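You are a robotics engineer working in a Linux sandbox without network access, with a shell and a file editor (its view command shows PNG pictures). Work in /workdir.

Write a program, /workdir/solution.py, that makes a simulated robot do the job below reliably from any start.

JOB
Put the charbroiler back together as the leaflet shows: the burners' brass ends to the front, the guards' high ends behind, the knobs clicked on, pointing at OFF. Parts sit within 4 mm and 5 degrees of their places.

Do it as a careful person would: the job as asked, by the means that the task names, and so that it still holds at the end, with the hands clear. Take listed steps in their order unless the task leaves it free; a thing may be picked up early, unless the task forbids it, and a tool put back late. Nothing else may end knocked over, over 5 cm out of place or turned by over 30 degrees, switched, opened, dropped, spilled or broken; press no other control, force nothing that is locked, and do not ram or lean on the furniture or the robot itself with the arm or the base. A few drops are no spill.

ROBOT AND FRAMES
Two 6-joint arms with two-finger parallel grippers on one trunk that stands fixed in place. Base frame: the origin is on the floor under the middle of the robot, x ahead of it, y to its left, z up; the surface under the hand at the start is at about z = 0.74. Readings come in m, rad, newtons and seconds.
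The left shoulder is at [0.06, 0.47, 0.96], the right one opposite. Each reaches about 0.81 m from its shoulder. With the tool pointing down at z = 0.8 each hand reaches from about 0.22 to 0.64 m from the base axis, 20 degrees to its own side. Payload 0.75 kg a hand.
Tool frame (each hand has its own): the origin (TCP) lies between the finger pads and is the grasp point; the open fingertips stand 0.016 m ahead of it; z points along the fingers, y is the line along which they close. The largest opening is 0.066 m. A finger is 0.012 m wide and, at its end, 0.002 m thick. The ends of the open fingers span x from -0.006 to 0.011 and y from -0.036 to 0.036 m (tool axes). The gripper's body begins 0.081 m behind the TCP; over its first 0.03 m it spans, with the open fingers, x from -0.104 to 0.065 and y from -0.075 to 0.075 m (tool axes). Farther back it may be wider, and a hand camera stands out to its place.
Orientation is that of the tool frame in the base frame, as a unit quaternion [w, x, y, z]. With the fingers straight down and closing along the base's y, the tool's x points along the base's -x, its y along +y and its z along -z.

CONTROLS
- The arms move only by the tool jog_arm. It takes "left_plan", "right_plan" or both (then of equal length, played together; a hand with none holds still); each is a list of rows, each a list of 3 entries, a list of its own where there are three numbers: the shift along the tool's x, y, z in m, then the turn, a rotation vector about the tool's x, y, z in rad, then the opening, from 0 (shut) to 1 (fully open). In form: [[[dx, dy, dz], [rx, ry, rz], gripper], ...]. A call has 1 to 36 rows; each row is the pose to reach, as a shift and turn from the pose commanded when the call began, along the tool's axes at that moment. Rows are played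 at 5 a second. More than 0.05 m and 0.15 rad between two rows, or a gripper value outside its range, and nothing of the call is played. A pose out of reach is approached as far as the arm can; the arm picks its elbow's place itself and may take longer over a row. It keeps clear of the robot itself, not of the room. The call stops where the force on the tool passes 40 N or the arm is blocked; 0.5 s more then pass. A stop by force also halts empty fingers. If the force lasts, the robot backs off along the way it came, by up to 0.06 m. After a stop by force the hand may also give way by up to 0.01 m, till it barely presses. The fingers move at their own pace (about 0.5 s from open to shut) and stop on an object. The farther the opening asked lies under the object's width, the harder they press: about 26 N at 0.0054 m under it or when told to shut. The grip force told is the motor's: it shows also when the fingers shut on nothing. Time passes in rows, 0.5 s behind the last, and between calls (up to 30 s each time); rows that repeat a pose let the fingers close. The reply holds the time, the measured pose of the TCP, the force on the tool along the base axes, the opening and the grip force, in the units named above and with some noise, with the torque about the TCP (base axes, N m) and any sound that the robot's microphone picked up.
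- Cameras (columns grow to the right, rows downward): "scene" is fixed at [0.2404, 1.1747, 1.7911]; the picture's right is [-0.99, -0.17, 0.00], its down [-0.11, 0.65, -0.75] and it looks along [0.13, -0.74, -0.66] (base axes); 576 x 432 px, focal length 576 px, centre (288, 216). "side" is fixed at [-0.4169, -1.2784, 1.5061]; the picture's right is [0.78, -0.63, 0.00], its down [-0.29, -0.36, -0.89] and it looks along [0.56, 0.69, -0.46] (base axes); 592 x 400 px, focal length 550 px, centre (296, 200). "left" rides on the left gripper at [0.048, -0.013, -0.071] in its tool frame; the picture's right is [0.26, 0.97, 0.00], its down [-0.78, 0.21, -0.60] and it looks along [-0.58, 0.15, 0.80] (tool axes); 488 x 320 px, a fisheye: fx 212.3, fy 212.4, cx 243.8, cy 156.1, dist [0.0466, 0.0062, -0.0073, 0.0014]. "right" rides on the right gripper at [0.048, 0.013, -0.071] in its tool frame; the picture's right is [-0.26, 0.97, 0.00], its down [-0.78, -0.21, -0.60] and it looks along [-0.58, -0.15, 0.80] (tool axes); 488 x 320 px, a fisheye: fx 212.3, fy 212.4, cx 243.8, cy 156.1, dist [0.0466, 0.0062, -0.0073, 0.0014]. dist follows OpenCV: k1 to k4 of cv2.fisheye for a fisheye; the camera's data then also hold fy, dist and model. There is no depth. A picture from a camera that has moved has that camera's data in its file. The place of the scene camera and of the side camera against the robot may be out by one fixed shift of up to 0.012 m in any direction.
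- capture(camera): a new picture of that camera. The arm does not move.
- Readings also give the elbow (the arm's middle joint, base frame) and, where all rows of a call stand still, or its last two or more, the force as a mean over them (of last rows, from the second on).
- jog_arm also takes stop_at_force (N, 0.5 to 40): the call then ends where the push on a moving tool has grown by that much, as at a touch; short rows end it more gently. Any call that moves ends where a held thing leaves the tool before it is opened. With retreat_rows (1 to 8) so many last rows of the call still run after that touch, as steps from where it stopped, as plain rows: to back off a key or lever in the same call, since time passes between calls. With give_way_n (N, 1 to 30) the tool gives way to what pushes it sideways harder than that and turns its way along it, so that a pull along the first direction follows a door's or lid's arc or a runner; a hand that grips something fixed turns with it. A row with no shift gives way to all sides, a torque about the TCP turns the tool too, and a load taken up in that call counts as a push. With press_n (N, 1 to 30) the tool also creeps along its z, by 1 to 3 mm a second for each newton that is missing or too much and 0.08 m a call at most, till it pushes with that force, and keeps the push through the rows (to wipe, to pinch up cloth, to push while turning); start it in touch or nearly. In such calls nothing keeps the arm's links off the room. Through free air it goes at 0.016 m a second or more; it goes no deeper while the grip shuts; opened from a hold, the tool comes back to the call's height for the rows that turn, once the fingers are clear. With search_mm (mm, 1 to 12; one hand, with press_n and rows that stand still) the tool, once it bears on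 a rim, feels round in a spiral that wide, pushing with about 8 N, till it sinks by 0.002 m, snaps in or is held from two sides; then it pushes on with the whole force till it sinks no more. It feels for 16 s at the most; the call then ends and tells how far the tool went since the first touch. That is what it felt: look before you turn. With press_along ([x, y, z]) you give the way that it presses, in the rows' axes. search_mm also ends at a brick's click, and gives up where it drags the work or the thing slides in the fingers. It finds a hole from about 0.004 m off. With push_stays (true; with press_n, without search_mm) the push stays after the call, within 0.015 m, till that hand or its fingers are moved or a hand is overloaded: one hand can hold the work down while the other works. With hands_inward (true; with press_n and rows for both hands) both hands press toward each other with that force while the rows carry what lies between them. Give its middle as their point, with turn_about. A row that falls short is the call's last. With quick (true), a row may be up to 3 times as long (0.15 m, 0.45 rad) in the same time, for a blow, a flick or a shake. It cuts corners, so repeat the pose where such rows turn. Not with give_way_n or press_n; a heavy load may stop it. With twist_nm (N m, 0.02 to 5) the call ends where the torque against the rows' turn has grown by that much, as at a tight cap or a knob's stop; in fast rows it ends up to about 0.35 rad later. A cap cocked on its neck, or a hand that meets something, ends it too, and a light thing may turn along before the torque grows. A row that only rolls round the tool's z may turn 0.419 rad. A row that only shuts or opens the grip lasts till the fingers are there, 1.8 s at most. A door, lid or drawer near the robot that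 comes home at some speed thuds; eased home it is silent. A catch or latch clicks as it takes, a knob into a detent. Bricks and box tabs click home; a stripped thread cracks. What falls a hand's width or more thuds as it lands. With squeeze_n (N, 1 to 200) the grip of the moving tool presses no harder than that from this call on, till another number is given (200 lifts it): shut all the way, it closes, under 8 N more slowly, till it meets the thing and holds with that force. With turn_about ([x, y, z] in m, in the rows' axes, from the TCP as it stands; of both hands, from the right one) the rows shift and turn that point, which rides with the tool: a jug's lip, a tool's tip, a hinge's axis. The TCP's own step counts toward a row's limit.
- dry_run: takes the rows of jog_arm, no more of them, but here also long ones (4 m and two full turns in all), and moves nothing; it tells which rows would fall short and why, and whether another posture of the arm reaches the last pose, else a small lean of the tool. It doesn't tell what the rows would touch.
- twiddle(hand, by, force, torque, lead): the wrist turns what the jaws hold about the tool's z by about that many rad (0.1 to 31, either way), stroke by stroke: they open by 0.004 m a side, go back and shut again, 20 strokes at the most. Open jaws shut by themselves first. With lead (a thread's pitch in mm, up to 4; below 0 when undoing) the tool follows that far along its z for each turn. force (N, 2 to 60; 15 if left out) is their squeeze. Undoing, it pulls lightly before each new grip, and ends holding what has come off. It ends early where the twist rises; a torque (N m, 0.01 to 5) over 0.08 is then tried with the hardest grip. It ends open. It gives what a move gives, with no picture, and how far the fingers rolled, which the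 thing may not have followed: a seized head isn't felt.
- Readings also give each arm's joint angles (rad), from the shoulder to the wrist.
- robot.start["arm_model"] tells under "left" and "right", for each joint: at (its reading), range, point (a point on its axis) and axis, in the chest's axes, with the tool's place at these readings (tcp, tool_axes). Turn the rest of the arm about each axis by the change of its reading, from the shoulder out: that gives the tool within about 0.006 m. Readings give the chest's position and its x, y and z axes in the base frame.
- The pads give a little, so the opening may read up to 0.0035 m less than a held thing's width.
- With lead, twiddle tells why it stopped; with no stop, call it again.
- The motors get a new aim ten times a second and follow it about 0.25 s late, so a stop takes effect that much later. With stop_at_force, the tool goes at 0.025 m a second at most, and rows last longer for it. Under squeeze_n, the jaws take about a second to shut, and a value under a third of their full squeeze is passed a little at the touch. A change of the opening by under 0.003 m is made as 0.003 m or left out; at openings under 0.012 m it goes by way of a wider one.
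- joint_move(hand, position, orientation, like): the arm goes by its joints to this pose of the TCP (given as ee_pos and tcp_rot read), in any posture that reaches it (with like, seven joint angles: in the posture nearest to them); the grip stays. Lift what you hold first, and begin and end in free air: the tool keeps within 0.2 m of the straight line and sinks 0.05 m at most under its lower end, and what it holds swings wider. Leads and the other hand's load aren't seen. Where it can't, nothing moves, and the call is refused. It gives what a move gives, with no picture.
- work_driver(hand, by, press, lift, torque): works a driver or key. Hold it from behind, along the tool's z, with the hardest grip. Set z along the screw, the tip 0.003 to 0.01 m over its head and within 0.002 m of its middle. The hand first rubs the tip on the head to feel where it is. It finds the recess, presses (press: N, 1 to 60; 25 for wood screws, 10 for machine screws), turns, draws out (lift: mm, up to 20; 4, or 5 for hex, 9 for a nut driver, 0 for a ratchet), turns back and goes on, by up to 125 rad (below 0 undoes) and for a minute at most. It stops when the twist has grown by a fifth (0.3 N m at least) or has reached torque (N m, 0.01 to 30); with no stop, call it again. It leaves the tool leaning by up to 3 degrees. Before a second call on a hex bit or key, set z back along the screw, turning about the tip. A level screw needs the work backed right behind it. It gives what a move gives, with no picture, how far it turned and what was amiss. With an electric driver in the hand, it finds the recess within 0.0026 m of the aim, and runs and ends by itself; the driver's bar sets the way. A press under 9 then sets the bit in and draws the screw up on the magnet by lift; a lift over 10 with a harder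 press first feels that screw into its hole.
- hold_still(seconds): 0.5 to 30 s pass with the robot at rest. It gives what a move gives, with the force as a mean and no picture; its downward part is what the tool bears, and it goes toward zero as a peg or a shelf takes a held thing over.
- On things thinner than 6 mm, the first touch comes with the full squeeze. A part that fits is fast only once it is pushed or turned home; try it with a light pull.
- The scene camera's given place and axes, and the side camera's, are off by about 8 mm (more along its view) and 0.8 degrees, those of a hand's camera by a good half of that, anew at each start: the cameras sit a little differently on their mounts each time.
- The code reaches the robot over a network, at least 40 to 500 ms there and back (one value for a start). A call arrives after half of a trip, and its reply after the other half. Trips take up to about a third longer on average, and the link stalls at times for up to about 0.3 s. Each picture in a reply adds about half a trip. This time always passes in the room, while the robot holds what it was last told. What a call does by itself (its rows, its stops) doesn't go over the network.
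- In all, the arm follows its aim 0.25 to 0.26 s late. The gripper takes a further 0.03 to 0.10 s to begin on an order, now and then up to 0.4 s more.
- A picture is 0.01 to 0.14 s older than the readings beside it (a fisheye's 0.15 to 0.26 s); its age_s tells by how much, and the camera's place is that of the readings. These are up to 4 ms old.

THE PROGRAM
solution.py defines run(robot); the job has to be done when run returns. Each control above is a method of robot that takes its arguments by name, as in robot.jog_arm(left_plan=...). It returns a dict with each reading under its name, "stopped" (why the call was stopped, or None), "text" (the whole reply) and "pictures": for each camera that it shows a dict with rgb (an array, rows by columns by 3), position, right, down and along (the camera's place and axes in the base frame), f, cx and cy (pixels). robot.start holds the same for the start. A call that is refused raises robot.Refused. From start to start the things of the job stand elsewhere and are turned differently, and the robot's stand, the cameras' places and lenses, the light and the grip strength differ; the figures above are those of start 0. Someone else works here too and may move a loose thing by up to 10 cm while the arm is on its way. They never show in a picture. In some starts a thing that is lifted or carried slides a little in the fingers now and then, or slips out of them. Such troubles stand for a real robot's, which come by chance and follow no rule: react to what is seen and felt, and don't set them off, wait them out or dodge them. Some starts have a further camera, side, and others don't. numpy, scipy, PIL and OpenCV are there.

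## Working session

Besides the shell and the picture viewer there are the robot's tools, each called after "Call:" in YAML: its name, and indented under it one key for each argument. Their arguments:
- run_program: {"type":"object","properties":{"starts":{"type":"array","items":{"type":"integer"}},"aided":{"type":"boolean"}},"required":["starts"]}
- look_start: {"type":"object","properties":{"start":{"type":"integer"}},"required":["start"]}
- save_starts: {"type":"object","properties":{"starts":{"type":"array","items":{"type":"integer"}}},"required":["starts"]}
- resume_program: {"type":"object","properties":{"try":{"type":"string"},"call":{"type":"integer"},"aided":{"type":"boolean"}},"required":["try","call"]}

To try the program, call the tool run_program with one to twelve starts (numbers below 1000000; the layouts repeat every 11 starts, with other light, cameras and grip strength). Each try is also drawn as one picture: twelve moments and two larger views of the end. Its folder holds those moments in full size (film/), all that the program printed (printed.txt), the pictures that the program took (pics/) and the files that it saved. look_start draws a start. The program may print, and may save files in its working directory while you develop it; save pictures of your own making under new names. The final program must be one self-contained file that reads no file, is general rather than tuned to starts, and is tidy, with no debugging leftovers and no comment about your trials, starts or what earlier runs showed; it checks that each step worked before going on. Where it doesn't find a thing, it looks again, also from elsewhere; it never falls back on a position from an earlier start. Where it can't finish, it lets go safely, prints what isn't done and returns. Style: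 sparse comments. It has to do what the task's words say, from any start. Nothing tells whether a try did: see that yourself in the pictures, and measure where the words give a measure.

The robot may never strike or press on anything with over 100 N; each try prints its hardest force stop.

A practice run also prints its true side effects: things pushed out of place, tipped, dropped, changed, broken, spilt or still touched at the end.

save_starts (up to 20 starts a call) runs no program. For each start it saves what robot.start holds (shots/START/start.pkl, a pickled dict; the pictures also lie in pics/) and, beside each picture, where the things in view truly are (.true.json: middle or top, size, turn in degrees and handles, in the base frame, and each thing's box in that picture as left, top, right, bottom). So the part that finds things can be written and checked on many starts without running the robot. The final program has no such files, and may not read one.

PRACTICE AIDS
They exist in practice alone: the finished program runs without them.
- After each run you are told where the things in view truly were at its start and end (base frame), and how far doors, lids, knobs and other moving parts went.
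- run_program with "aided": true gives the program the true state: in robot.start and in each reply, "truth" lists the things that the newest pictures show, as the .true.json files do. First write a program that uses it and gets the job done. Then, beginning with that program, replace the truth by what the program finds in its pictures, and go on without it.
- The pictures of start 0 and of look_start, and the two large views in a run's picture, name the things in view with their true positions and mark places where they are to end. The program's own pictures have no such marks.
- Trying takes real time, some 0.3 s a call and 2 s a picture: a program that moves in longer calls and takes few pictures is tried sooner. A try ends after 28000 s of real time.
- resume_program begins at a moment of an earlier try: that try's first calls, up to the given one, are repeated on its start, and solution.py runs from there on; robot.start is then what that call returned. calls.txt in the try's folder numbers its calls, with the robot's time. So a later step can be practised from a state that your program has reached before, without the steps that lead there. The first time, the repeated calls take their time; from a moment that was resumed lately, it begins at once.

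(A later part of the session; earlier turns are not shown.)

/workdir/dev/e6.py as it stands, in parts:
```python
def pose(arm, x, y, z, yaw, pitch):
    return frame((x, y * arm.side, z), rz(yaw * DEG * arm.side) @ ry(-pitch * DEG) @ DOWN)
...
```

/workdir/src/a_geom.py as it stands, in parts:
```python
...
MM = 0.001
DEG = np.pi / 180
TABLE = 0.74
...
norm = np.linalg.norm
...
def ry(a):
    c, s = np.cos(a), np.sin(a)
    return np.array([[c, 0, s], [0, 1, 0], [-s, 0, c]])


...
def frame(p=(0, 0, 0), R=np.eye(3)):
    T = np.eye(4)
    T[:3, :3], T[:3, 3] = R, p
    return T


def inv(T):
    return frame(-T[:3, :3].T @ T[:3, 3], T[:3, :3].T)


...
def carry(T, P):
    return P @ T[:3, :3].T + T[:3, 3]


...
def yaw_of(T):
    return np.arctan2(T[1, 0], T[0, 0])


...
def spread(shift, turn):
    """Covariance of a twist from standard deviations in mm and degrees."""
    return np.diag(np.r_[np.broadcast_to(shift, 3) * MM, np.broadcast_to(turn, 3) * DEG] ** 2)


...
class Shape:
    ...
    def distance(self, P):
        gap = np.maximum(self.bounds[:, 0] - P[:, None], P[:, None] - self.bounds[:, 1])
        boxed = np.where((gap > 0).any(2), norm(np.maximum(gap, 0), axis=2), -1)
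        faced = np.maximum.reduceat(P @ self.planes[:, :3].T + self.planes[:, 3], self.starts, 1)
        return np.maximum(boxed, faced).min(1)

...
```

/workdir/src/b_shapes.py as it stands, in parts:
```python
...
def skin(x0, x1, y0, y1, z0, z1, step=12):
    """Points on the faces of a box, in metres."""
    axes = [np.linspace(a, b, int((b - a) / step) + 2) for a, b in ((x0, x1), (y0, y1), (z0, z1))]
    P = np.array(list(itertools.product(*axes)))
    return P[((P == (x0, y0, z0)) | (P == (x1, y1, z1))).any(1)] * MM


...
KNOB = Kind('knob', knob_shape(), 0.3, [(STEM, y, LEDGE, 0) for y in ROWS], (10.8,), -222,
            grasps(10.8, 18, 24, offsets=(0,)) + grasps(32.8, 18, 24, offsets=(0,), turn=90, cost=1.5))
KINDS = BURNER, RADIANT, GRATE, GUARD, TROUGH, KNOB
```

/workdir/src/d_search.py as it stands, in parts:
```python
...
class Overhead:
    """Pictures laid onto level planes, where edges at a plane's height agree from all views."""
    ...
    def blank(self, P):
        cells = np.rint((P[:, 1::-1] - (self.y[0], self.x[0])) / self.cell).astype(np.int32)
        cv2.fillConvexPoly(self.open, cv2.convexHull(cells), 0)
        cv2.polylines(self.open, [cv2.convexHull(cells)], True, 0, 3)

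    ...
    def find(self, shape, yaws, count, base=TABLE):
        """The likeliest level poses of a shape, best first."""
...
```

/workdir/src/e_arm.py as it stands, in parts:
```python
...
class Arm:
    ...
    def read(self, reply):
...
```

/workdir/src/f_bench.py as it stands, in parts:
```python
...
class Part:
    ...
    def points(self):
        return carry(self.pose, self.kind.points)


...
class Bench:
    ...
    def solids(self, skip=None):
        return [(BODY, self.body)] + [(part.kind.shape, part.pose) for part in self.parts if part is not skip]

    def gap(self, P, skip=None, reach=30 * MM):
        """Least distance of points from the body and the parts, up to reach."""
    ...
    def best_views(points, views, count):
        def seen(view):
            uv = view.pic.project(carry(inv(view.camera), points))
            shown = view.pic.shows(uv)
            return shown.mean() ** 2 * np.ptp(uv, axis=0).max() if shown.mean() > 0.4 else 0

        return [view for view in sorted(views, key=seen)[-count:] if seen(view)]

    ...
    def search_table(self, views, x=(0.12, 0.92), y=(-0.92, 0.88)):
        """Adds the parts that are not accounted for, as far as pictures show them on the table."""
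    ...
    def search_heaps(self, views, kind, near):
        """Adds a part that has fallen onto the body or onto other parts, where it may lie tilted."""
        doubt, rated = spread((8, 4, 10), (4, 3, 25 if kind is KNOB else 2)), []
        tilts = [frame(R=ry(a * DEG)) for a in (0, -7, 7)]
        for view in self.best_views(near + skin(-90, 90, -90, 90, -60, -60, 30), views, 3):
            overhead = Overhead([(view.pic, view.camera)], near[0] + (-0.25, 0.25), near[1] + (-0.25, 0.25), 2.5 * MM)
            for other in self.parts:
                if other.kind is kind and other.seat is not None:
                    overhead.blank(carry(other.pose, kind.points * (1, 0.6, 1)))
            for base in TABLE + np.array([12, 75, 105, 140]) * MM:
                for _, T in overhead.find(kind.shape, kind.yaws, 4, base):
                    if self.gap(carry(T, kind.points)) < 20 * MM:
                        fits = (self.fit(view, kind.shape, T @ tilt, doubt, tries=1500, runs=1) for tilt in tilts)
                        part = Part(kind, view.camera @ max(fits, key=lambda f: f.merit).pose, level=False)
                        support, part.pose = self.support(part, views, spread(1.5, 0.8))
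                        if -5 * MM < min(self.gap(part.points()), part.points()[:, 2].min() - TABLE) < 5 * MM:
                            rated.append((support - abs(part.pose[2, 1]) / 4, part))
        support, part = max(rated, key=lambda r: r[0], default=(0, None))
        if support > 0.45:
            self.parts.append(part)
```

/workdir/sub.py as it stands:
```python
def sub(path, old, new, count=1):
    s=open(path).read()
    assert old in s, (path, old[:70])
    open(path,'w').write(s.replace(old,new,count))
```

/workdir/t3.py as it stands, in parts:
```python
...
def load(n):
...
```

```bash
cd /workdir && cat src/b_shapes.py; cat t34.py t19.py lg.sh lr.sh lt.sh; ls; ls tries 2>/dev/null | tail -3
```

```text
# ---------------------------------------------------------------- the charbroiler, its parts and the hand
# The body's frame lies on the table under the firebox with x to the back. A part's frame lies
# under its middle, with x along it (to the back when it is in place).

PITCH, INNER, OUTER, LEDGE, STEM, WALL_TOP = 100.5, 151.2, 166.4, 79.5, -232.2, 157.7
STEPS = ((85.5, 49.3), (101.8, 81.6), (113.0, 115.5), (123.9, 127.6), (135.2, 0))
SIDES, ROWS = (-1, 1), (-PITCH, PITCH, 0)


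def body_shape():
    under, end, plate, panel = 12.3, 135.2, -140.9, -191.2
    solids = [box(-85.5, 85.5, -INNER, INNER, under, 29.8), box(end, 136.5, -172.7, 172.7, under, 229.8),
              box(plate, -end, -OUTER, OUTER, under, 99.8), box(panel, plate, -OUTER, OUTER, under, 59.7),
              box(-260.8, panel, -OUTER, OUTER, under, LEDGE)]
    for s in SIDES:
        solids += [box(-end, end, s * INNER, s * OUTER, under, WALL_TOP),
                   box(panel, plate, s * 102.5, s * OUTER, 59.7, LEDGE),
                   box(plate, -end, s * INNER, s * OUTER, 99.8, 169.8)]
        solids += [box(s * x, s * far, -INNER, INNER, under, z) for (x, z), (far, _) in zip(STEPS, STEPS[1:])]
        for y, t in itertools.product(ROWS, SIDES):
            solids += [box(s * 86.4, s * 101.8, y + t * 13.7, y + t * 21.2, 49.3, 59.7),
                       box(s * 103.5, s * 113.0, y + t * 27.8, y + t * 35.4, 81.6, 88.1)]
    solids += [prism(2, LEDGE, 90.3, circle(STEM, y, 3.5, 16)) for y in ROWS]
    return Shape([(v, 'steel') for v in solids])


def patch(x0, x1, y, z):
    return np.array([(x0, -y, z), (x1, -y, z), (x1, y, z), (x0, y, z)])


def burner_shape():
    solids = [(box(-100, -50.8, -11.4, 11.4, 0, 23), 'brass'), (box(80.5, 100.2, -11.6, 11.6, 0, 23.1), 'iron'),
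              (prism(0, -50.8, 80.5, circle(0, 12, 11.9)), 'iron')]
    ports = [(patch(x - 1.4, x + 1.4, 1.4, 24), 'white') for x in range(-40, 69, 9)]
    return Shape(solids, [(patch(-88.7, -64.3, 6, 23), 'iron')] + ports)


def radiant_shape():
    return Shape([(prism(0, -111, 111, [(0, 26.9), (-26.1, 11.4), (-26.1, 0), (26.1, 0), (26.1, 11.4)]), 'copper')])


def grate_shape():
    bar = np.array([(9.8, 1.8), (20.3, 1.8), (20.3, 20.6), (18.5, 23.5), (11.6, 23.5), (9.8, 20.6)])
    solids = [prism(0, -122, 122, bar * (s, 1)) for s in SIDES] + [box(-4, 4, -9.8, 9.8, 1.2, 8)]
    return Shape([(v, 'iron') for v in solids + [box(s * 110.9, s * 122, -28.8, 28.8, 0, 10) for s in SIDES]])


def guard_shape():
    end = 133.5
    solids = [box(-end, end, s * 12, s * 10.5, 0, 13.9) for s in SIDES] + [box(-end, end, -12, 12, 13.9, 15.4)]
    solids += [prism(1, -1.1, 1.1, [(-end, 15.4), (end, 15.4), (end, 82.2), (28.9, 82.2), (-end, 34.7)])]
    return Shape([(v, 'steel') for v in solids])


def trough_shape():
    solids = [box(-100, 100, s * 20, s * 22, 0, 40) for s in SIDES] + [box(s * 98, s * 100, -20, 20, 0, 40) for s in SIDES]
    return Shape([(v, 'steel') for v in solids + [box(-98, 98, -20, 20, 0, 2)]])


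def knob_shape():
    disc = np.array([(*p, z) for r, z in ((18.8, 0), (17.0, 14.9)) for p in circle(0, 0, r, 24)])
    return Shape([(disc, 'iron'), (box(-16.4, 16.4, -5.4, 5.4, 14.9, 30.6), 'iron')],
                 [(patch(1, 15.5, 1.6, 30.6), 'white')], step=MM)


def finger_solids(side, opening=0.0):
    """One finger in the tool's frame, in mm."""
    layers = ((15.0, -0.9, 9.0, 0.0, 2.1), (-40.0, -20.8, 19.8, 5.54, 26.4), (-57.5, -27.1, 19.8, 7.3, 28.0))
    wedge = np.array([(x, y, z) for z, x0, x1, y0, y1 in layers for x in (x0, x1) for y in (y0, y1)])
    solids = wedge, prism(1, 7.8, 26.6, circle(18.1, -50.5, 9.8, 24)), box(-18.3, 22.5, 7.8, 28.5, -81, -57.5)
    return [((v + (0, opening / 2, 0)) * (1, side, 1), 'iron') for v in solids]


def thinned(P, cell):
    return P[np.unique(np.floor(P / cell).astype(int), axis=0, return_index=True)[1]]


def skin(x0, x1, y0, y1, z0, z1, step=12):
    """Points on the faces of a box, in metres."""
    axes = [np.linspace(a, b, int((b - a) / step) + 2) for a, b in ((x0, x1), (y0, y1), (z0, z1))]
    P = np.array(list(itertools.product(*axes)))
    return P[((P == (x0, y0, z0)) | (P == (x1, y1, z1))).any(1)] * MM


FULL_OPENING = 0.066
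FINGERTIP = np.array([4, 0, 15]) * MM
PADS = frame(FINGERTIP - (0, 0, 6 * MM))
OPEN_FINGERS = Shape(finger_solids(-1, 66) + finger_solids(1, 66), step=0.5 * MM, outline_only=True)
FINGER_EDGES = Shape(finger_solids(1)).P
FINGER_POINTS = thinned(FINGER_EDGES, 5 * MM)
PALM_POINTS = np.vstack([skin(-24, 20, -75, 75, -104, -75), skin(-106, -55, -23, 23, -140, -100, 18),
                         skin(38, 66, -24, 24, -92, -70, 18), skin(-38, 38, -38, 38, -200, -110, 30)])
HAND_CORNERS = np.array([*itertools.product((-24, 20), (-75, -62, -50, 50, 62, 75), (-75,)),
                         *itertools.product((-106, 66), (-23, 23), (-92,))]) * MM
BODY = body_shape()
BODY_BLOCKS = [skin(-261, -141, -167, 167, 0, 80, 40), skin(-141, 136, -167, 167, 0, 158, 40),
               skin(135, 137, -173, 173, 0, 230, 40)]


def fingers_at(opening, points=FINGER_POINTS):
    return [(points + (0, opening / 2, 0)) * (1, s, 1) for s in SIDES]


def both_ways(values):
    return sorted({s * v for v in values for s in SIDES})


def grasps(width, tip, touch, middle=0, offsets=(0, 12, 24, 36), lever=20, aside=0, rolls=(0,), turn=0, cost=0.0):
    """Tool poses on a part, with the fingertips down to tip and the middle of their touch at touch."""
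    found = []
    choices = both_ways(offsets), both_ways([aside]), both_ways(rolls), range(-40, 41, 8), (0, 180)
    for offset, y, roll, pitch, flip in itertools.product(*choices):
        R = rz((turn + flip) * DEG) @ rx(roll * DEG) @ ry(pitch * DEG) @ DOWN
        depth = (5 * abs(R[2, 0]) + (width / 2 + 2) * abs(R[2, 1]) + tip - touch) / R[2, 2]
        pose = frame(np.array([middle + offset, y, touch]) * MM - R @ (FINGERTIP - (0, 0, depth * MM)), R)
        found.append((pose, width * MM, cost + (offset / lever) ** 2 + (pitch / 40) ** 2 + (roll / 25) ** 2))
    return found


def trough_grasps():
    """A trough is taken by a wall. It shows where it lies along the fingers only if an end is under the camera."""
    ends = np.array([(-98, 0, 36), (98, 0, 36)]) * MM
    return [(pose, width, cost + 4 * (carry(inv(pose), ends)[:, 0].max() > 50 * MM))
            for pose, width, cost in grasps(2.0, 26, 33, offsets=(0, 28, 54, 64), lever=70, aside=21)]


class Kind:
    """A sort of part. At the heights of its gates above the seat it enters a guide; on its way down it keeps a berth
    to the front. It may be taken rolled by tilts, and let go askew (roll, sideways shift, height). At shelf it can
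    wait on the body's ledge."""

    def __init__(self, name, shape, weight, seats, gates, shelf, holds, tows=(), reversible=False, tilts=(),
                 askew=((0, 0, 0),), berth=0):
        self.name, self.shape, self.weight, self.shelf, self.berth = name, shape, weight, shelf * MM, berth * MM
        self.seats, self.gates = [frame(np.array(p) * MM, rz(yaw * DEG)) for *p, yaw in seats], np.array(gates) * MM
        self.turns = [frame(R=rz(a)) for a in ((0, np.pi) if reversible else (0,))]
        self.yaws = np.arange(0, 360 / len(self.turns), 4 if shape.high[0] > 50 * MM else 45) * DEG
        self.tilts = np.array(both_ways((0,) + tilts)) * DEG
        self.askew = np.array(sorted({(s * r, s * y, z) for r, y, z in askew for s in SIDES})) * (DEG, MM, MM)
        self.points = thinned(shape.P, 7 * MM)
        holds = [hold for hold in holds if shape.distance(carry(hold[0], PALM_POINTS)).min() > 6 * MM]
        self.grasps, self.widths, self.grasp_costs = (np.array(column) for column in zip(*holds))
        tows = [hold for hold in tows if self.clears(hold[0], hold[1] + 14 * MM)]
        self.tows, self.tow_width = np.array([hold[0] for hold in tows]), max([hold[1] for hold in tows], default=0)

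    def clears(self, tool, opening):
        return self.shape.distance(carry(tool, np.vstack([*fingers_at(opening), PALM_POINTS]))).min() > MM

    def ends(self, pose):
        return carry(pose, np.array([self.shape.low, self.shape.high]) * (1, 0, 0))

    def misfit(self, pose, wanted):
        """How far the two ends lie from where they are wanted, in the level axes of that place."""
        return (self.ends(pose) - self.ends(wanted)) @ rz(yaw_of(wanted))

    def perches(self):
        """Ways to lie over a seat: home, or with an end or both held up by a guide."""
        length, heights = self.shape.high[0] - self.shape.low[0], (0, *self.gates)
        return [frame((0, 0, (a + b) / 2), ry(np.arcsin((a - b) / length)))
                for a, b in itertools.product(heights, heights) if abs(a - b) < length / 4]


BURNER = Kind('burner', burner_shape(), 2.8, [(0, y, 49.3, 0) for y in ROWS], (32.3, 10.4), -210,
              grasps(23.6, 2.5, 12, rolls=(0, 7)) + grasps(23.6, 1, 12, rolls=(14, 20, 26), cost=0.3),
              grasps(23.6, 3, 12, offsets=(0, 30, 70), rolls=(0, 12, 24)),
              askew=[(0, 0, z) for z in (0, 6, 12, 17, 22)])
RADIANT = Kind('radiant', radiant_shape(), 1.6, [(0, y, 81.6, 0) for y in ROWS], (33.9, 6.5), -196,
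               grasps(52.2, 3, 7) + grasps(52.2, 5.5, 8.5, cost=1),
               grasps(52.2, 3, 7, offsets=(0, 40, 85), rolls=(0, 7)), True, (4, 7),
               [(roll, 0, z) for roll in (0, 4, 7, 10) for z in (0, 4, 10, 16)])
GRATE = Kind('grate', grate_shape(), 6.2, [(0, y, 115.5, 0) for y in (-121.5, 121.5, -61.2, 61.2, 0)], (12.1,), -196,
             grasps(40.6, 9, 15, offsets=(0, 10), lever=8) + grasps(10.5, 10.5, 16, offsets=(0, 6), lever=4, aside=15, cost=2),
             grasps(12, 9.5, 16, offsets=(0, 20, 45, 85), aside=15, rolls=(0, 12, 20, 28, 36)), True, (6, 11))
GUARD = Kind('guard', guard_shape(), 1.5, [(0, s * 158.8, WALL_TOP - 13.9, 0) for s in SIDES], (13.9,), -210,
             grasps(2.2, 55, 66, middle=12), grasps(2.2, 28, 38, offsets=(0, 40, 80), rolls=(0, 12)),
             tilts=(6, 12), askew=[(6, 0.7, 0)], berth=12)
TROUGH = Kind('trough', trough_shape(), 1.2, [(-166, 0, 59.7, 90)], (40.1, 19.8), -201,
              trough_grasps(), grasps(2.0, 26, 33, offsets=(0, 40, 70), aside=21, rolls=(0, 12, 24)),
              True, (6, 11, 16, 22, 28), askew=[(0, 0, 0), (5, 1, 0)], berth=5)
KNOB = Kind('knob', knob_shape(), 0.3, [(STEM, y, LEDGE, 0) for y in ROWS], (10.8,), -222,
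            grasps(10.8, 18, 24, offsets=(0,)) + grasps(32.8, 18, 24, offsets=(0,), turn=90, cost=1.5))
KINDS = BURNER, RADIANT, GRATE, GUARD, TROUGH, KNOB
# replay a search: python3 t34.py RUN first last  (calls of the looks)
exec(open('t15.py').read().split("if __name__")[0])
np.set_printoptions(precision=1,suppress=True,linewidth=200)
import time,os
run,a,b=sys.argv[1],int(sys.argv[2]),int(sys.argv[3])
D=[d for d in pickle.load(open('runs/%s/dump.pkl'%run,'rb')) if a<=d['n']<=b]
r=Fake(); r.start=pickle.load(open('runs/%s/snaps.pkl'%run,'rb'))['start']; B=Bench(r); B.body=D[-1]['body']
for k,T,seat in D[-1]['parts']: p=Part(K[k],T); p.seat=seat; B.parts.append(p)
if len(sys.argv)>4: B.parts.remove(min((p for p in B.parts if p.kind.name==sys.argv[4]),key=lambda p:norm(p.pose[:3,3]-np.array(eval(sys.argv[5])))))
views=[]
for d in D:
    arm=B.arms[HANDS.index(d['hand'])]; arm.mount,arm.opening=d['mount'],d['opening']
    v=View.__new__(View); v.pic,v.camera,v.cov=Picture(d['raw']),d['camera'],d['cov']; B.hide_fingers(v.pic,arm); views.append(v)
old=list(B.parts); print(len(views),'views; missing',{k.name:B.missing(k) for k in KINDS if B.missing(k)})
os_=Bench.support
def sp(b,part,*a):
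    s,T=os_(b,part,*a); print('   ',part.kind.name,'%.2f'%s,(D[-1]['W']@T)[:3,3]/MM,untwist(T)[3:]/DEG); return s,T
if os.environ.get('V'): Bench.support=sp
kind=[k for k in KINDS if B.missing(k)][0]
def heaps(v): B.search_heaps(v,kind,np.array(eval(os.environ['N'])))
for f in (B.search_table,heaps):
    t=time.time(); f(views); print(f.__name__,'%.0fs'%(time.time()-t),[(p.kind.name,carry(D[-1]['W']@p.pose,(p.kind.shape.low+p.kind.shape.high)/2)/MM,round(yaw_of(p.pose)/DEG)) for p in B.parts if p not in old],'gone',[p.kind.name for p in old if p not in B.parts])
exec(open('t3.py').read().split("if __name__")[0])
def restore(run,why,k=0,n=None):
    D=pickle.load(open('runs/%s/snaps.pkl'%run,'rb')); S=[s for s in D['snaps'] if s['why']==why and (n is None or s['n']>=n)][k]
    r=Fake(); r.start=D['start']; B=Bench(r); B.body,B.far,B.wide=S['body'],S['far'],S['wide']
    for name,T,seat,level,home in S['parts']:
        p=Part(K[name],T); p.seat,p.level,p.home=seat,level,home; B.parts.append(p)
    for a,d,l in zip(B.arms,S['arms'],S['loads']): a.__dict__.update(d); a.part=None if l is None else B.parts[l]; a.play.weight=a.part.kind.weight if a.part else 0
    return B,S
def parts_room(B,arm,q):
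    tool,fingers=arm.tool(q),np.vstack(fingers_at(arm.opening))
    G=[carry(tool,fingers),carry(tool,PALM_POINTS),arm.forearm(q)]+([carry(tool@arm.held,arm.part.kind.points)] if arm.part else [])
    return np.array([[B.bounds(P),B.gap(P,arm.part,.1)] for P in G]).ravel()/MM
if __name__=='__main__':
    np.set_printoptions(precision=2,suppress=True,linewidth=200)
    B,S=restore(sys.argv[1],'route'); arm=B.arms[HANDS.index(S['hand'])]
    for q in (arm.q,S['goal']):
        tool=arm.tool(q)
        for height in np.arange(0,9)*30*MM:
            raised = shifted(tool, height * UP)
            wrist = raised[:3, 3] - HAND * raised[:3, 2] - arm.shoulder
            rung = arm.joints(shifted(raised, -unit(wrist) * max(norm(wrist) - 0.585, 0)))
            print(rung,arm.tool(rung)[:3,3],parts_room(B,arm,rung).round())
#!/bin/bash
# usage: lg.sh run  -> key events
grep -E "PLAN|RAKE|TROUBLE|SITS|MISSEATED|!!|search|survey|Error|slow|END" /workdir/runs/$1/log.txt | cut -c1-${2:-170}
#!/bin/bash
# usage: lr.sh run a b -> log lines of calls a..b
awk -v a=$2 -v b=$3 '$1>=a && $1<=b' /workdir/runs/$1/log.txt | sed -E 's/ +/ /g; s/dtool \[[^]]*\] ?//; s/true-mine/T/' | cut -c1-${4:-190}
#!/bin/bash
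# usage: lt.sh run pattern before after [k] [width] -> log lines round the k-th match
n=$(grep -n -E "$2" /workdir/runs/$1/log.txt | sed -n "${5:-1}p" | cut -d: -f1)
sed -n "$((n-$3)),$((n+$4))p" /workdir/runs/$1/log.txt | sed -E 's/ +/ /g; s/dtool \[[^]]*\] ?//; s/true-mine/T/; s/right joints allow.*//; s/left joints allow.*//; s/creep err/ce/; s/look body/lb/' | cut -c1-${6:-170}
arm1.py
ba0.pkl
ba0.py
ba1.pkl
ba1.py
ba2.pkl
ba2.py
ba3.pkl
ba3.py
build.sh
cal.pkl
cam.py
dev
e1.py
fba.pkl
fba.py
gen1.py
gen2.py
lag.py
lg.sh
lr.sh
lt.sh
mont.py
o1.txt
o2.txt
off.py
pics
runs
scan.py
shots
solution.py
src
start0
sub.py
t.py
t1.py
t10.py
t11.py
t12.py
t13.py
t14.py
t15.py
t16.py
t17.py
t18.py
t19.py
t2.py
t20.py
t21.py
t22.py
t23.py
t24.py
t25.py
t26.py
t27.py
t28.py
t29.py
t3.py
t30.py
t31.py
t32.py
t33.py
t34.py
t4.py
t5.py
t6.py
t7.py
t8.py
t9.py
view
zoom.py
```

```bash
cd /workdir && cat src/c_vision.py | sed -n 1,215p | grep -n "count\|support\|merit" ; ls runs | tail -8; ls runs/024* runs/026* | head -40; cat sub.py build.sh
```

```text
140:        return w / (0.7 ** 2 + np.bincount(self.edge, clear)[self.edge] * bias / 2)
150:        weight = 1 / np.sqrt(1 + np.bincount(self.edge)[self.edge] / 8)
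181:        self.count = self.support = self.rim_support = 0
182:        self.surprise, self.merit = 0.0, -np.inf
207:            share = 1 / np.sqrt(1 + np.bincount(edges.edge)[edges.edge] / 8)
208:            support = hit @ share / share.sum()
209:            merit = 80 * support - 0.5 * away @ prior @ away
210:            if merit > self.merit:
212:                self.count, self.support, self.merit = len(edges), support, merit
213:                self.rim_support = hit[edges.rim].mean() if edges.rim.any() else 0
025_start24
025_start26
025_start27
025_start28
026_start29
026_start31
026_start33
026_start34
runs/024_start22:
calls.txt
dump.pkl
film
film.png
log.txt
moves.pkl
pics
printed.txt
snaps.pkl
solution.py

runs/024_start23:
calls.txt
dump.pkl
film
film.png
log.txt
moves.pkl
pics
printed.txt
snaps.pkl
solution.py

runs/024_start24:
calls.txt
dump.pkl
film
film.png
log.txt
moves.pkl
pics
printed.txt
snaps.pkl
solution.py

runs/024_start25:
calls.txt
dump.pkl
film
def sub(path, old, new, count=1):
    s=open(path).read()
    assert old in s, (path, old[:70])
    open(path,'w').write(s.replace(old,new,count))
#!/bin/bash
# usage: build.sh [extra files appended for experiments]
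cd /workdir; cat src/*.py "$@" > solution.py; python -c "import ast;ast.parse(open('solution.py').read())"; wc -l solution.py
```

```bash
cd /workdir && cat > /tmp/e.py <<'EOF'
from sub import sub
sub('src/f_bench.py', """        tilts = [frame(R=ry(a * DEG)) for a in (0, -7, 7)]
        for view in self.best_views(near + skin(-90, 90, -90, 90, -60, -60, 30), views, 3):
            overhead = Overhead([(view.pic, view.camera)], near[0] + (-0.25, 0.25), near[1] + (-0.25, 0.25), 2.5 * MM)
            for other in self.parts:
                if other.kind is kind and other.seat is not None:
                    overhead.blank(carry(other.pose, kind.points * (1, 0.6, 1)))
            for base in TABLE + np.array([12, 75, 105, 140]) * MM:
                for _, T in overhead.find(kind.shape, kind.yaws, 4, base):
                    if self.gap(carry(T, kind.points)) < 20 * MM:
                        fits = (self.fit(view, kind.shape, T @ tilt, doubt, tries=1500, runs=1) for tilt in tilts)
                        part = Part(kind, view.camera @ max(fits, key=lambda f: f.merit).pose, level=False)
                        support, part.pose = self.support(part, views, spread(1.5, 0.8))
                        if -5 * MM < min(self.gap(part.points()), part.points()[:, 2].min() - TABLE) < 5 * MM:
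                            rated.append((support - abs(part.pose[2, 1]) / 4, part))
        support, part = max(rated, key=lambda r: r[0], default=(0, None))
        if support > 0.45:
            self.parts.append(part)
""", """        tilts, twins = [frame(R=ry(a * DEG)) for a in (0, -7, 7)], [p for p in self.parts if p.kind is kind]
        for view in self.best_views(near + skin(-90, 90, -90, 90, -60, -60, 30), views, 3):
            overhead = Overhead([(view.pic, view.camera)], near[0] + (-0.25, 0.25), near[1] + (-0.25, 0.25), 2.5 * MM)
            for twin in twins:
                overhead.blank(carry(twin.pose, kind.points * (1, 0.6, 1)))
            for base in TABLE + np.array([12, 50, 80, 110, 140]) * MM:
                for _, T in overhead.find(kind.shape, kind.yaws, 4, base):
                    if -14 * MM < self.gap(carry(T, kind.points)) < 20 * MM:
                        fits = (self.fit(view, kind.shape, T @ tilt, doubt, tries=1500, runs=1) for tilt in tilts)
                        fit = max(fits, key=lambda f: f.merit)
                        part = Part(kind, view.camera @ fit.pose, level=False)
                        support, part.pose = self.support(part, views, spread(1.5, 0.8))
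                        if fit.count > (40 if kind is KNOB else 120) and self.rests(part):
                            rated.append((support - abs(part.pose[2, 1]) / 4, part))
        support, part = max(rated, key=lambda r: r[0], default=(0, None))
        if support > 0.48:
            self.parts.append(part)

    def rests(self, part):
        \"\"\"Whether a part could lie as it is said to: touching something, but not in the place of another thing.\"\"\"
        P = part.points()
        shared = [np.mean(shape.distance(carry(inv(pose), P)) < 3 * MM) for shape, pose in self.solids()]
        return abs(min(self.gap(P), P[:, 2].min() - TABLE)) < 5 * MM and max(shared) < 0.3
""")
EOF
PYTHONPATH=. python3 /tmp/e.py; ./lg.sh 024_start22 | tail -12
```

```text
 574 PLAN grate [ 469. -437.  740.] cost 3.4 0.2s seat 1 r p40 r0 o-13 w10 t0 z0 op5.0 h50 | r p40 r0 o-13 w10 t0 z0 op5.0 h50
 582 !! jog_arm stopped in row 6 (right hand): the force on the tool passed its limit at 40 N (the readings are from after the stop); the commanded pose is now the measur
 582 TROUBLE the right arm was stopped: stopped in row 6 (right hand): the force on the tool passed its limit at 40 N (the readings are from after the stop); the commande
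 583 PLAN grate [ 469. -437.  740.] cost 3.4 0.2s seat 1 r p40 r0 o-13 w10 t0 z0 op5.0 h50 | r p40 r0 o-13 w10 t0 z0 op5.0 h50
 590 !! jog_arm stopped in row 4 (right hand): the force on the tool passed its limit at 40 N (the readings are from after the stop); the commanded pose is now the measur
 590 TROUBLE the right arm was stopped: stopped in row 4 (right hand): the force on the tool passed its limit at 40 N (the readings are from after the stop); the commande
 591 PLAN grate [ 469. -437.  740.] cost 3.4 0.2s seat 1 r p40 r0 o-13 w10 t0 z0 op5.0 h50 | r p40 r0 o-13 w10 t0 z0 op5.0 h50
 598 !! jog_arm stopped in row 3 (right hand): the force on the tool passed its limit at 40 N (the readings are from after the stop); the commanded pose is now the measur
 598 TROUBLE the right arm was stopped: stopped in row 3 (right hand): the force on the tool passed its limit at 40 N (the readings are from after the stop); the commande
 599 PLAN grate [ 469. -437.  740.] cost 3.4 0.2s seat 1 r p40 r0 o-13 w10 t0 z0 op5.0 h50 | r p40 r0 o-13 w10 t0 z0 op5.0 h50
 604 !! jog_arm stopped in row 7 (right hand): the force on the tool passed its limit at 40 N (the readings are from after the stop); the commanded pose is now the measur
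 606 END sim 1094 s cpu 163 s
```

```bash
cd /workdir && ./build.sh && grep -nE "search|TROUBLE" runs/024_start22/log.txt | cut -c1-230 | head; history | tail -0; sed -n 1,12p t15.py | cut -c1-200
```

```text
2044 solution.py
1:  48 search 17 found; missing {} 
410: 542 TROUBLE a grate slipped out of the fingers
417: 555 search 0 found; missing {'grate': 1} []
426: 565 TROUBLE the right arm was stopped: stopped in row 6 (right hand): the force on the tool passed its limit at 40 N (the readings are from after the stop); the commanded pose is now the measured one
435: 573 TROUBLE the right arm was stopped: stopped in row 7 (right hand): the force on the tool passed its limit at 42 N (the readings are from after the stop); the commanded pose is now the measured one
444: 582 TROUBLE the right arm was stopped: stopped in row 6 (right hand): the force on the tool passed its limit at 40 N (the readings are from after the stop); the commanded pose is now the measured one
453: 590 TROUBLE the right arm was stopped: stopped in row 4 (right hand): the force on the tool passed its limit at 40 N (the readings are from after the stop); the commanded pose is now the measured one
462: 598 TROUBLE the right arm was stopped: stopped in row 3 (right hand): the force on the tool passed its limit at 40 N (the readings are from after the stop); the commanded pose is now the measured one
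exec(open('off.py').read())
import sys
K={k.name:k for k in KINDS}
def get(run,n):
    return next(d for d in pickle.load(open('runs/%s/dump.pkl'%run,'rb')) if d['n']==n)
def panel(d,gamma=0.6,s=1.5,overlay=True):
    pic=Picture(d['raw']); im=(255*(pic.rgb/255)**gamma).astype(np.uint8); im=cv2.resize(im,None,fx=s,fy=s,interpolation=cv2.INTER_CUBIC)
    if overlay:
      for i,(k,T,seat) in enumerate(d['parts']):
        if norm(T[:3,3]-d['camera'][:3,3])>.3: continue
        E=Edges(pic,K[k].shape,inv(d['camera'])@T,spacing=7)
        for u in E.uv: cv2.circle(im,tuple(int(x) for x in ((u+.5)*s-.5).round()),1,(0,255,0) if i==d['load'] else (0,200,255),-1)
```

```bash
cd /workdir && ./lr.sh 024_start22 536 556 200 | head -14; python3 - <<'EOF'
import pickle,numpy as np
S=pickle.load(open('/workdir/runs/024_start22/snaps.pkl','rb'))['snaps']
s=[s for s in S if s['why']=='trouble'][0]
for l,a in zip(s['loads'],s['arms']):
    if l is not None: print(s['parts'][l][1][:3,3])
EOF
```

```text
 537 creep err [ 0.2 -0.5 1. ] [-0.8 -0.8 -0.3]
 538 fingers 0.0 -> 10.9 F27 moved [-0.1 -0.5 0.6 0.1 0.1 0.1]
 539 creep err [ 1.1 -1.5 1. ] [-0.9 -1.1 0.2]
 540 creep err [-0.7 1.2 -0.9] [ 0.2 -0.3 0.6]
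 541 look body n0 s0.00 | load s0.64/3 d[ 0.1 -0.2 -0.2 -0. 0.4 -0.1] T [ 0.7 0.2 -0.1] yaw -0.5
 541 PLAN grate [ 278. -443. 789.] cost 0.6 0.1s seat 1 r p40 r-0 o-13 w10 t0 z0 op5.0 h50
 542 !! jog_arm stopped in row 14 (right hand): the held thing left the tool; the commanded pose is now the measured one right joints allow a turn about the tool's z of: [3.142, -2.793] / stopped in r
 542 TROUBLE a grate slipped out of the fingers
 543 creep err [-3.4 -0.6 -9. ] [-0.2 1.4 -0.1]
 547 look body n461 s0.62 
 549 look body n500 s0.71 
 551 look body n156 s0.70 
 553 look body n473 s0.64 
 555 look body n499 s0.66 
[ 0.36183864 -0.43887145  0.83566171]
```

```bash
cd /workdir && OMP_NUM_THREADS=1 N=0.362,-0.439,0.836 python3 t34.py 024_start22 543 555; grep -nE "search|TROUBLE" runs/026_start29/log.txt runs/026_start33/log.txt| cut -c1-200 | head
```

```text
5 views; missing {'grate': 1}
search_table 5s [] gone []
heaps 16s [('grate', array([ 380.7, -454.3,  763.9]), 142)] gone []
runs/026_start29/log.txt:1:  48 search 17 found; missing {} 
runs/026_start29/log.txt:7:  51 TROUBLE a burner is not where it was seen
runs/026_start29/log.txt:14:  63 search 1 found; missing {} [('burner', array([381., 316.]), 'true-mine [-0.6  0.1  0. ] yaw 0.5')]
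runs/026_start29/log.txt:182: 263 TROUBLE a radiant slipped out of the fingers
runs/026_start29/log.txt:189: 276 search 1 found; missing {} [('radiant', array([523., 218.]), 'true-mine [-0.8 -0.4 -0.4] yaw 0.3')]
runs/026_start29/log.txt:303: 408 TROUBLE a radiant did not follow the fingers
runs/026_start29/log.txt:310: 421 search 1 found; missing {} [('radiant', array([695., 232.]), 'true-mine [-0.6 -0.4 -0.4] yaw -0.8')]
runs/026_start29/log.txt:319: 432 TROUBLE a radiant did not follow the fingers
runs/026_start29/log.txt:326: 445 search 1 found; missing {} [('radiant', array([693., 233.]), 'true-mine [-0.8 -0.5 -0.4] yaw 0.3')]
runs/026_start29/log.txt:544: 718 TROUBLE no grate can be taken
```

```bash
cd /workdir && cat > t35.py <<'EOF'
# false positives of search_heaps: remove a far part of each kind
exec(open('t34.py').read().split("old=list")[0].replace("if len(sys.argv)>4","if 0"))
near=np.array(eval(os.environ['N']))
B.search_table(views)
allp=list(B.parts)
for kind in KINDS:
    far=max((p for p in allp if p.kind is kind),key=lambda p:norm(p.pose[:3,3]-near))
    B.parts=[p for p in allp if p is not far]; n=len(B.parts); t=time.time()
    B.search_heaps(views,kind,near)
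    print(kind.name,'removed',far.pose[:3,3]/MM,'%.0fs'%(time.time()-t),[(p.pose[:3,3]/MM,round(yaw_of(p.pose)/DEG), round(B.support(p,views,spread(1.5,.8))[0],2)) for p in B.parts[n:]])
EOF
export OMP_NUM_THREADS=1; (N=0.52,0.2,0.8 python3 t35.py 026_start29 265 276 > o1.txt 2>&1 &  N=0.38,0.3,0.8 python3 t35.py 026_start29 52 63 > o2.txt 2>&1; wait); cat o1.txt o2.txt
```

```text
burner removed [ 566.7 -210.4  789.3] 29s []
radiant removed [696.5 232.1 740. ] 15s [(array([671.3, 230.2, 761.3]), 78, np.float64(0.57))]
grate removed [ 770.7 -445.7  740. ] 30s []
guard removed [459.4 467.  740. ] 27s []
trough removed [ 590.2 -700.1  740. ] 15s [(array([647.3, 227. , 754.5]), 92, np.float64(0.59))]
knob removed [ 516.3 -665.   740. ] 9s []
burner removed [237.3 210.5 740. ] 19s []
radiant removed [696.5 232.1 740. ] 11s [(array([201.7, 199.9, 771.3]), 89, np.float64(0.53))]
grate removed [ 770.7 -445.7  740. ] 12s []
guard removed [562.5 383.  740. ] 20s []
trough removed [ 590.2 -700.1  740. ] 14s []
knob removed [ 516.3 -665.   740. ] 5s []
```

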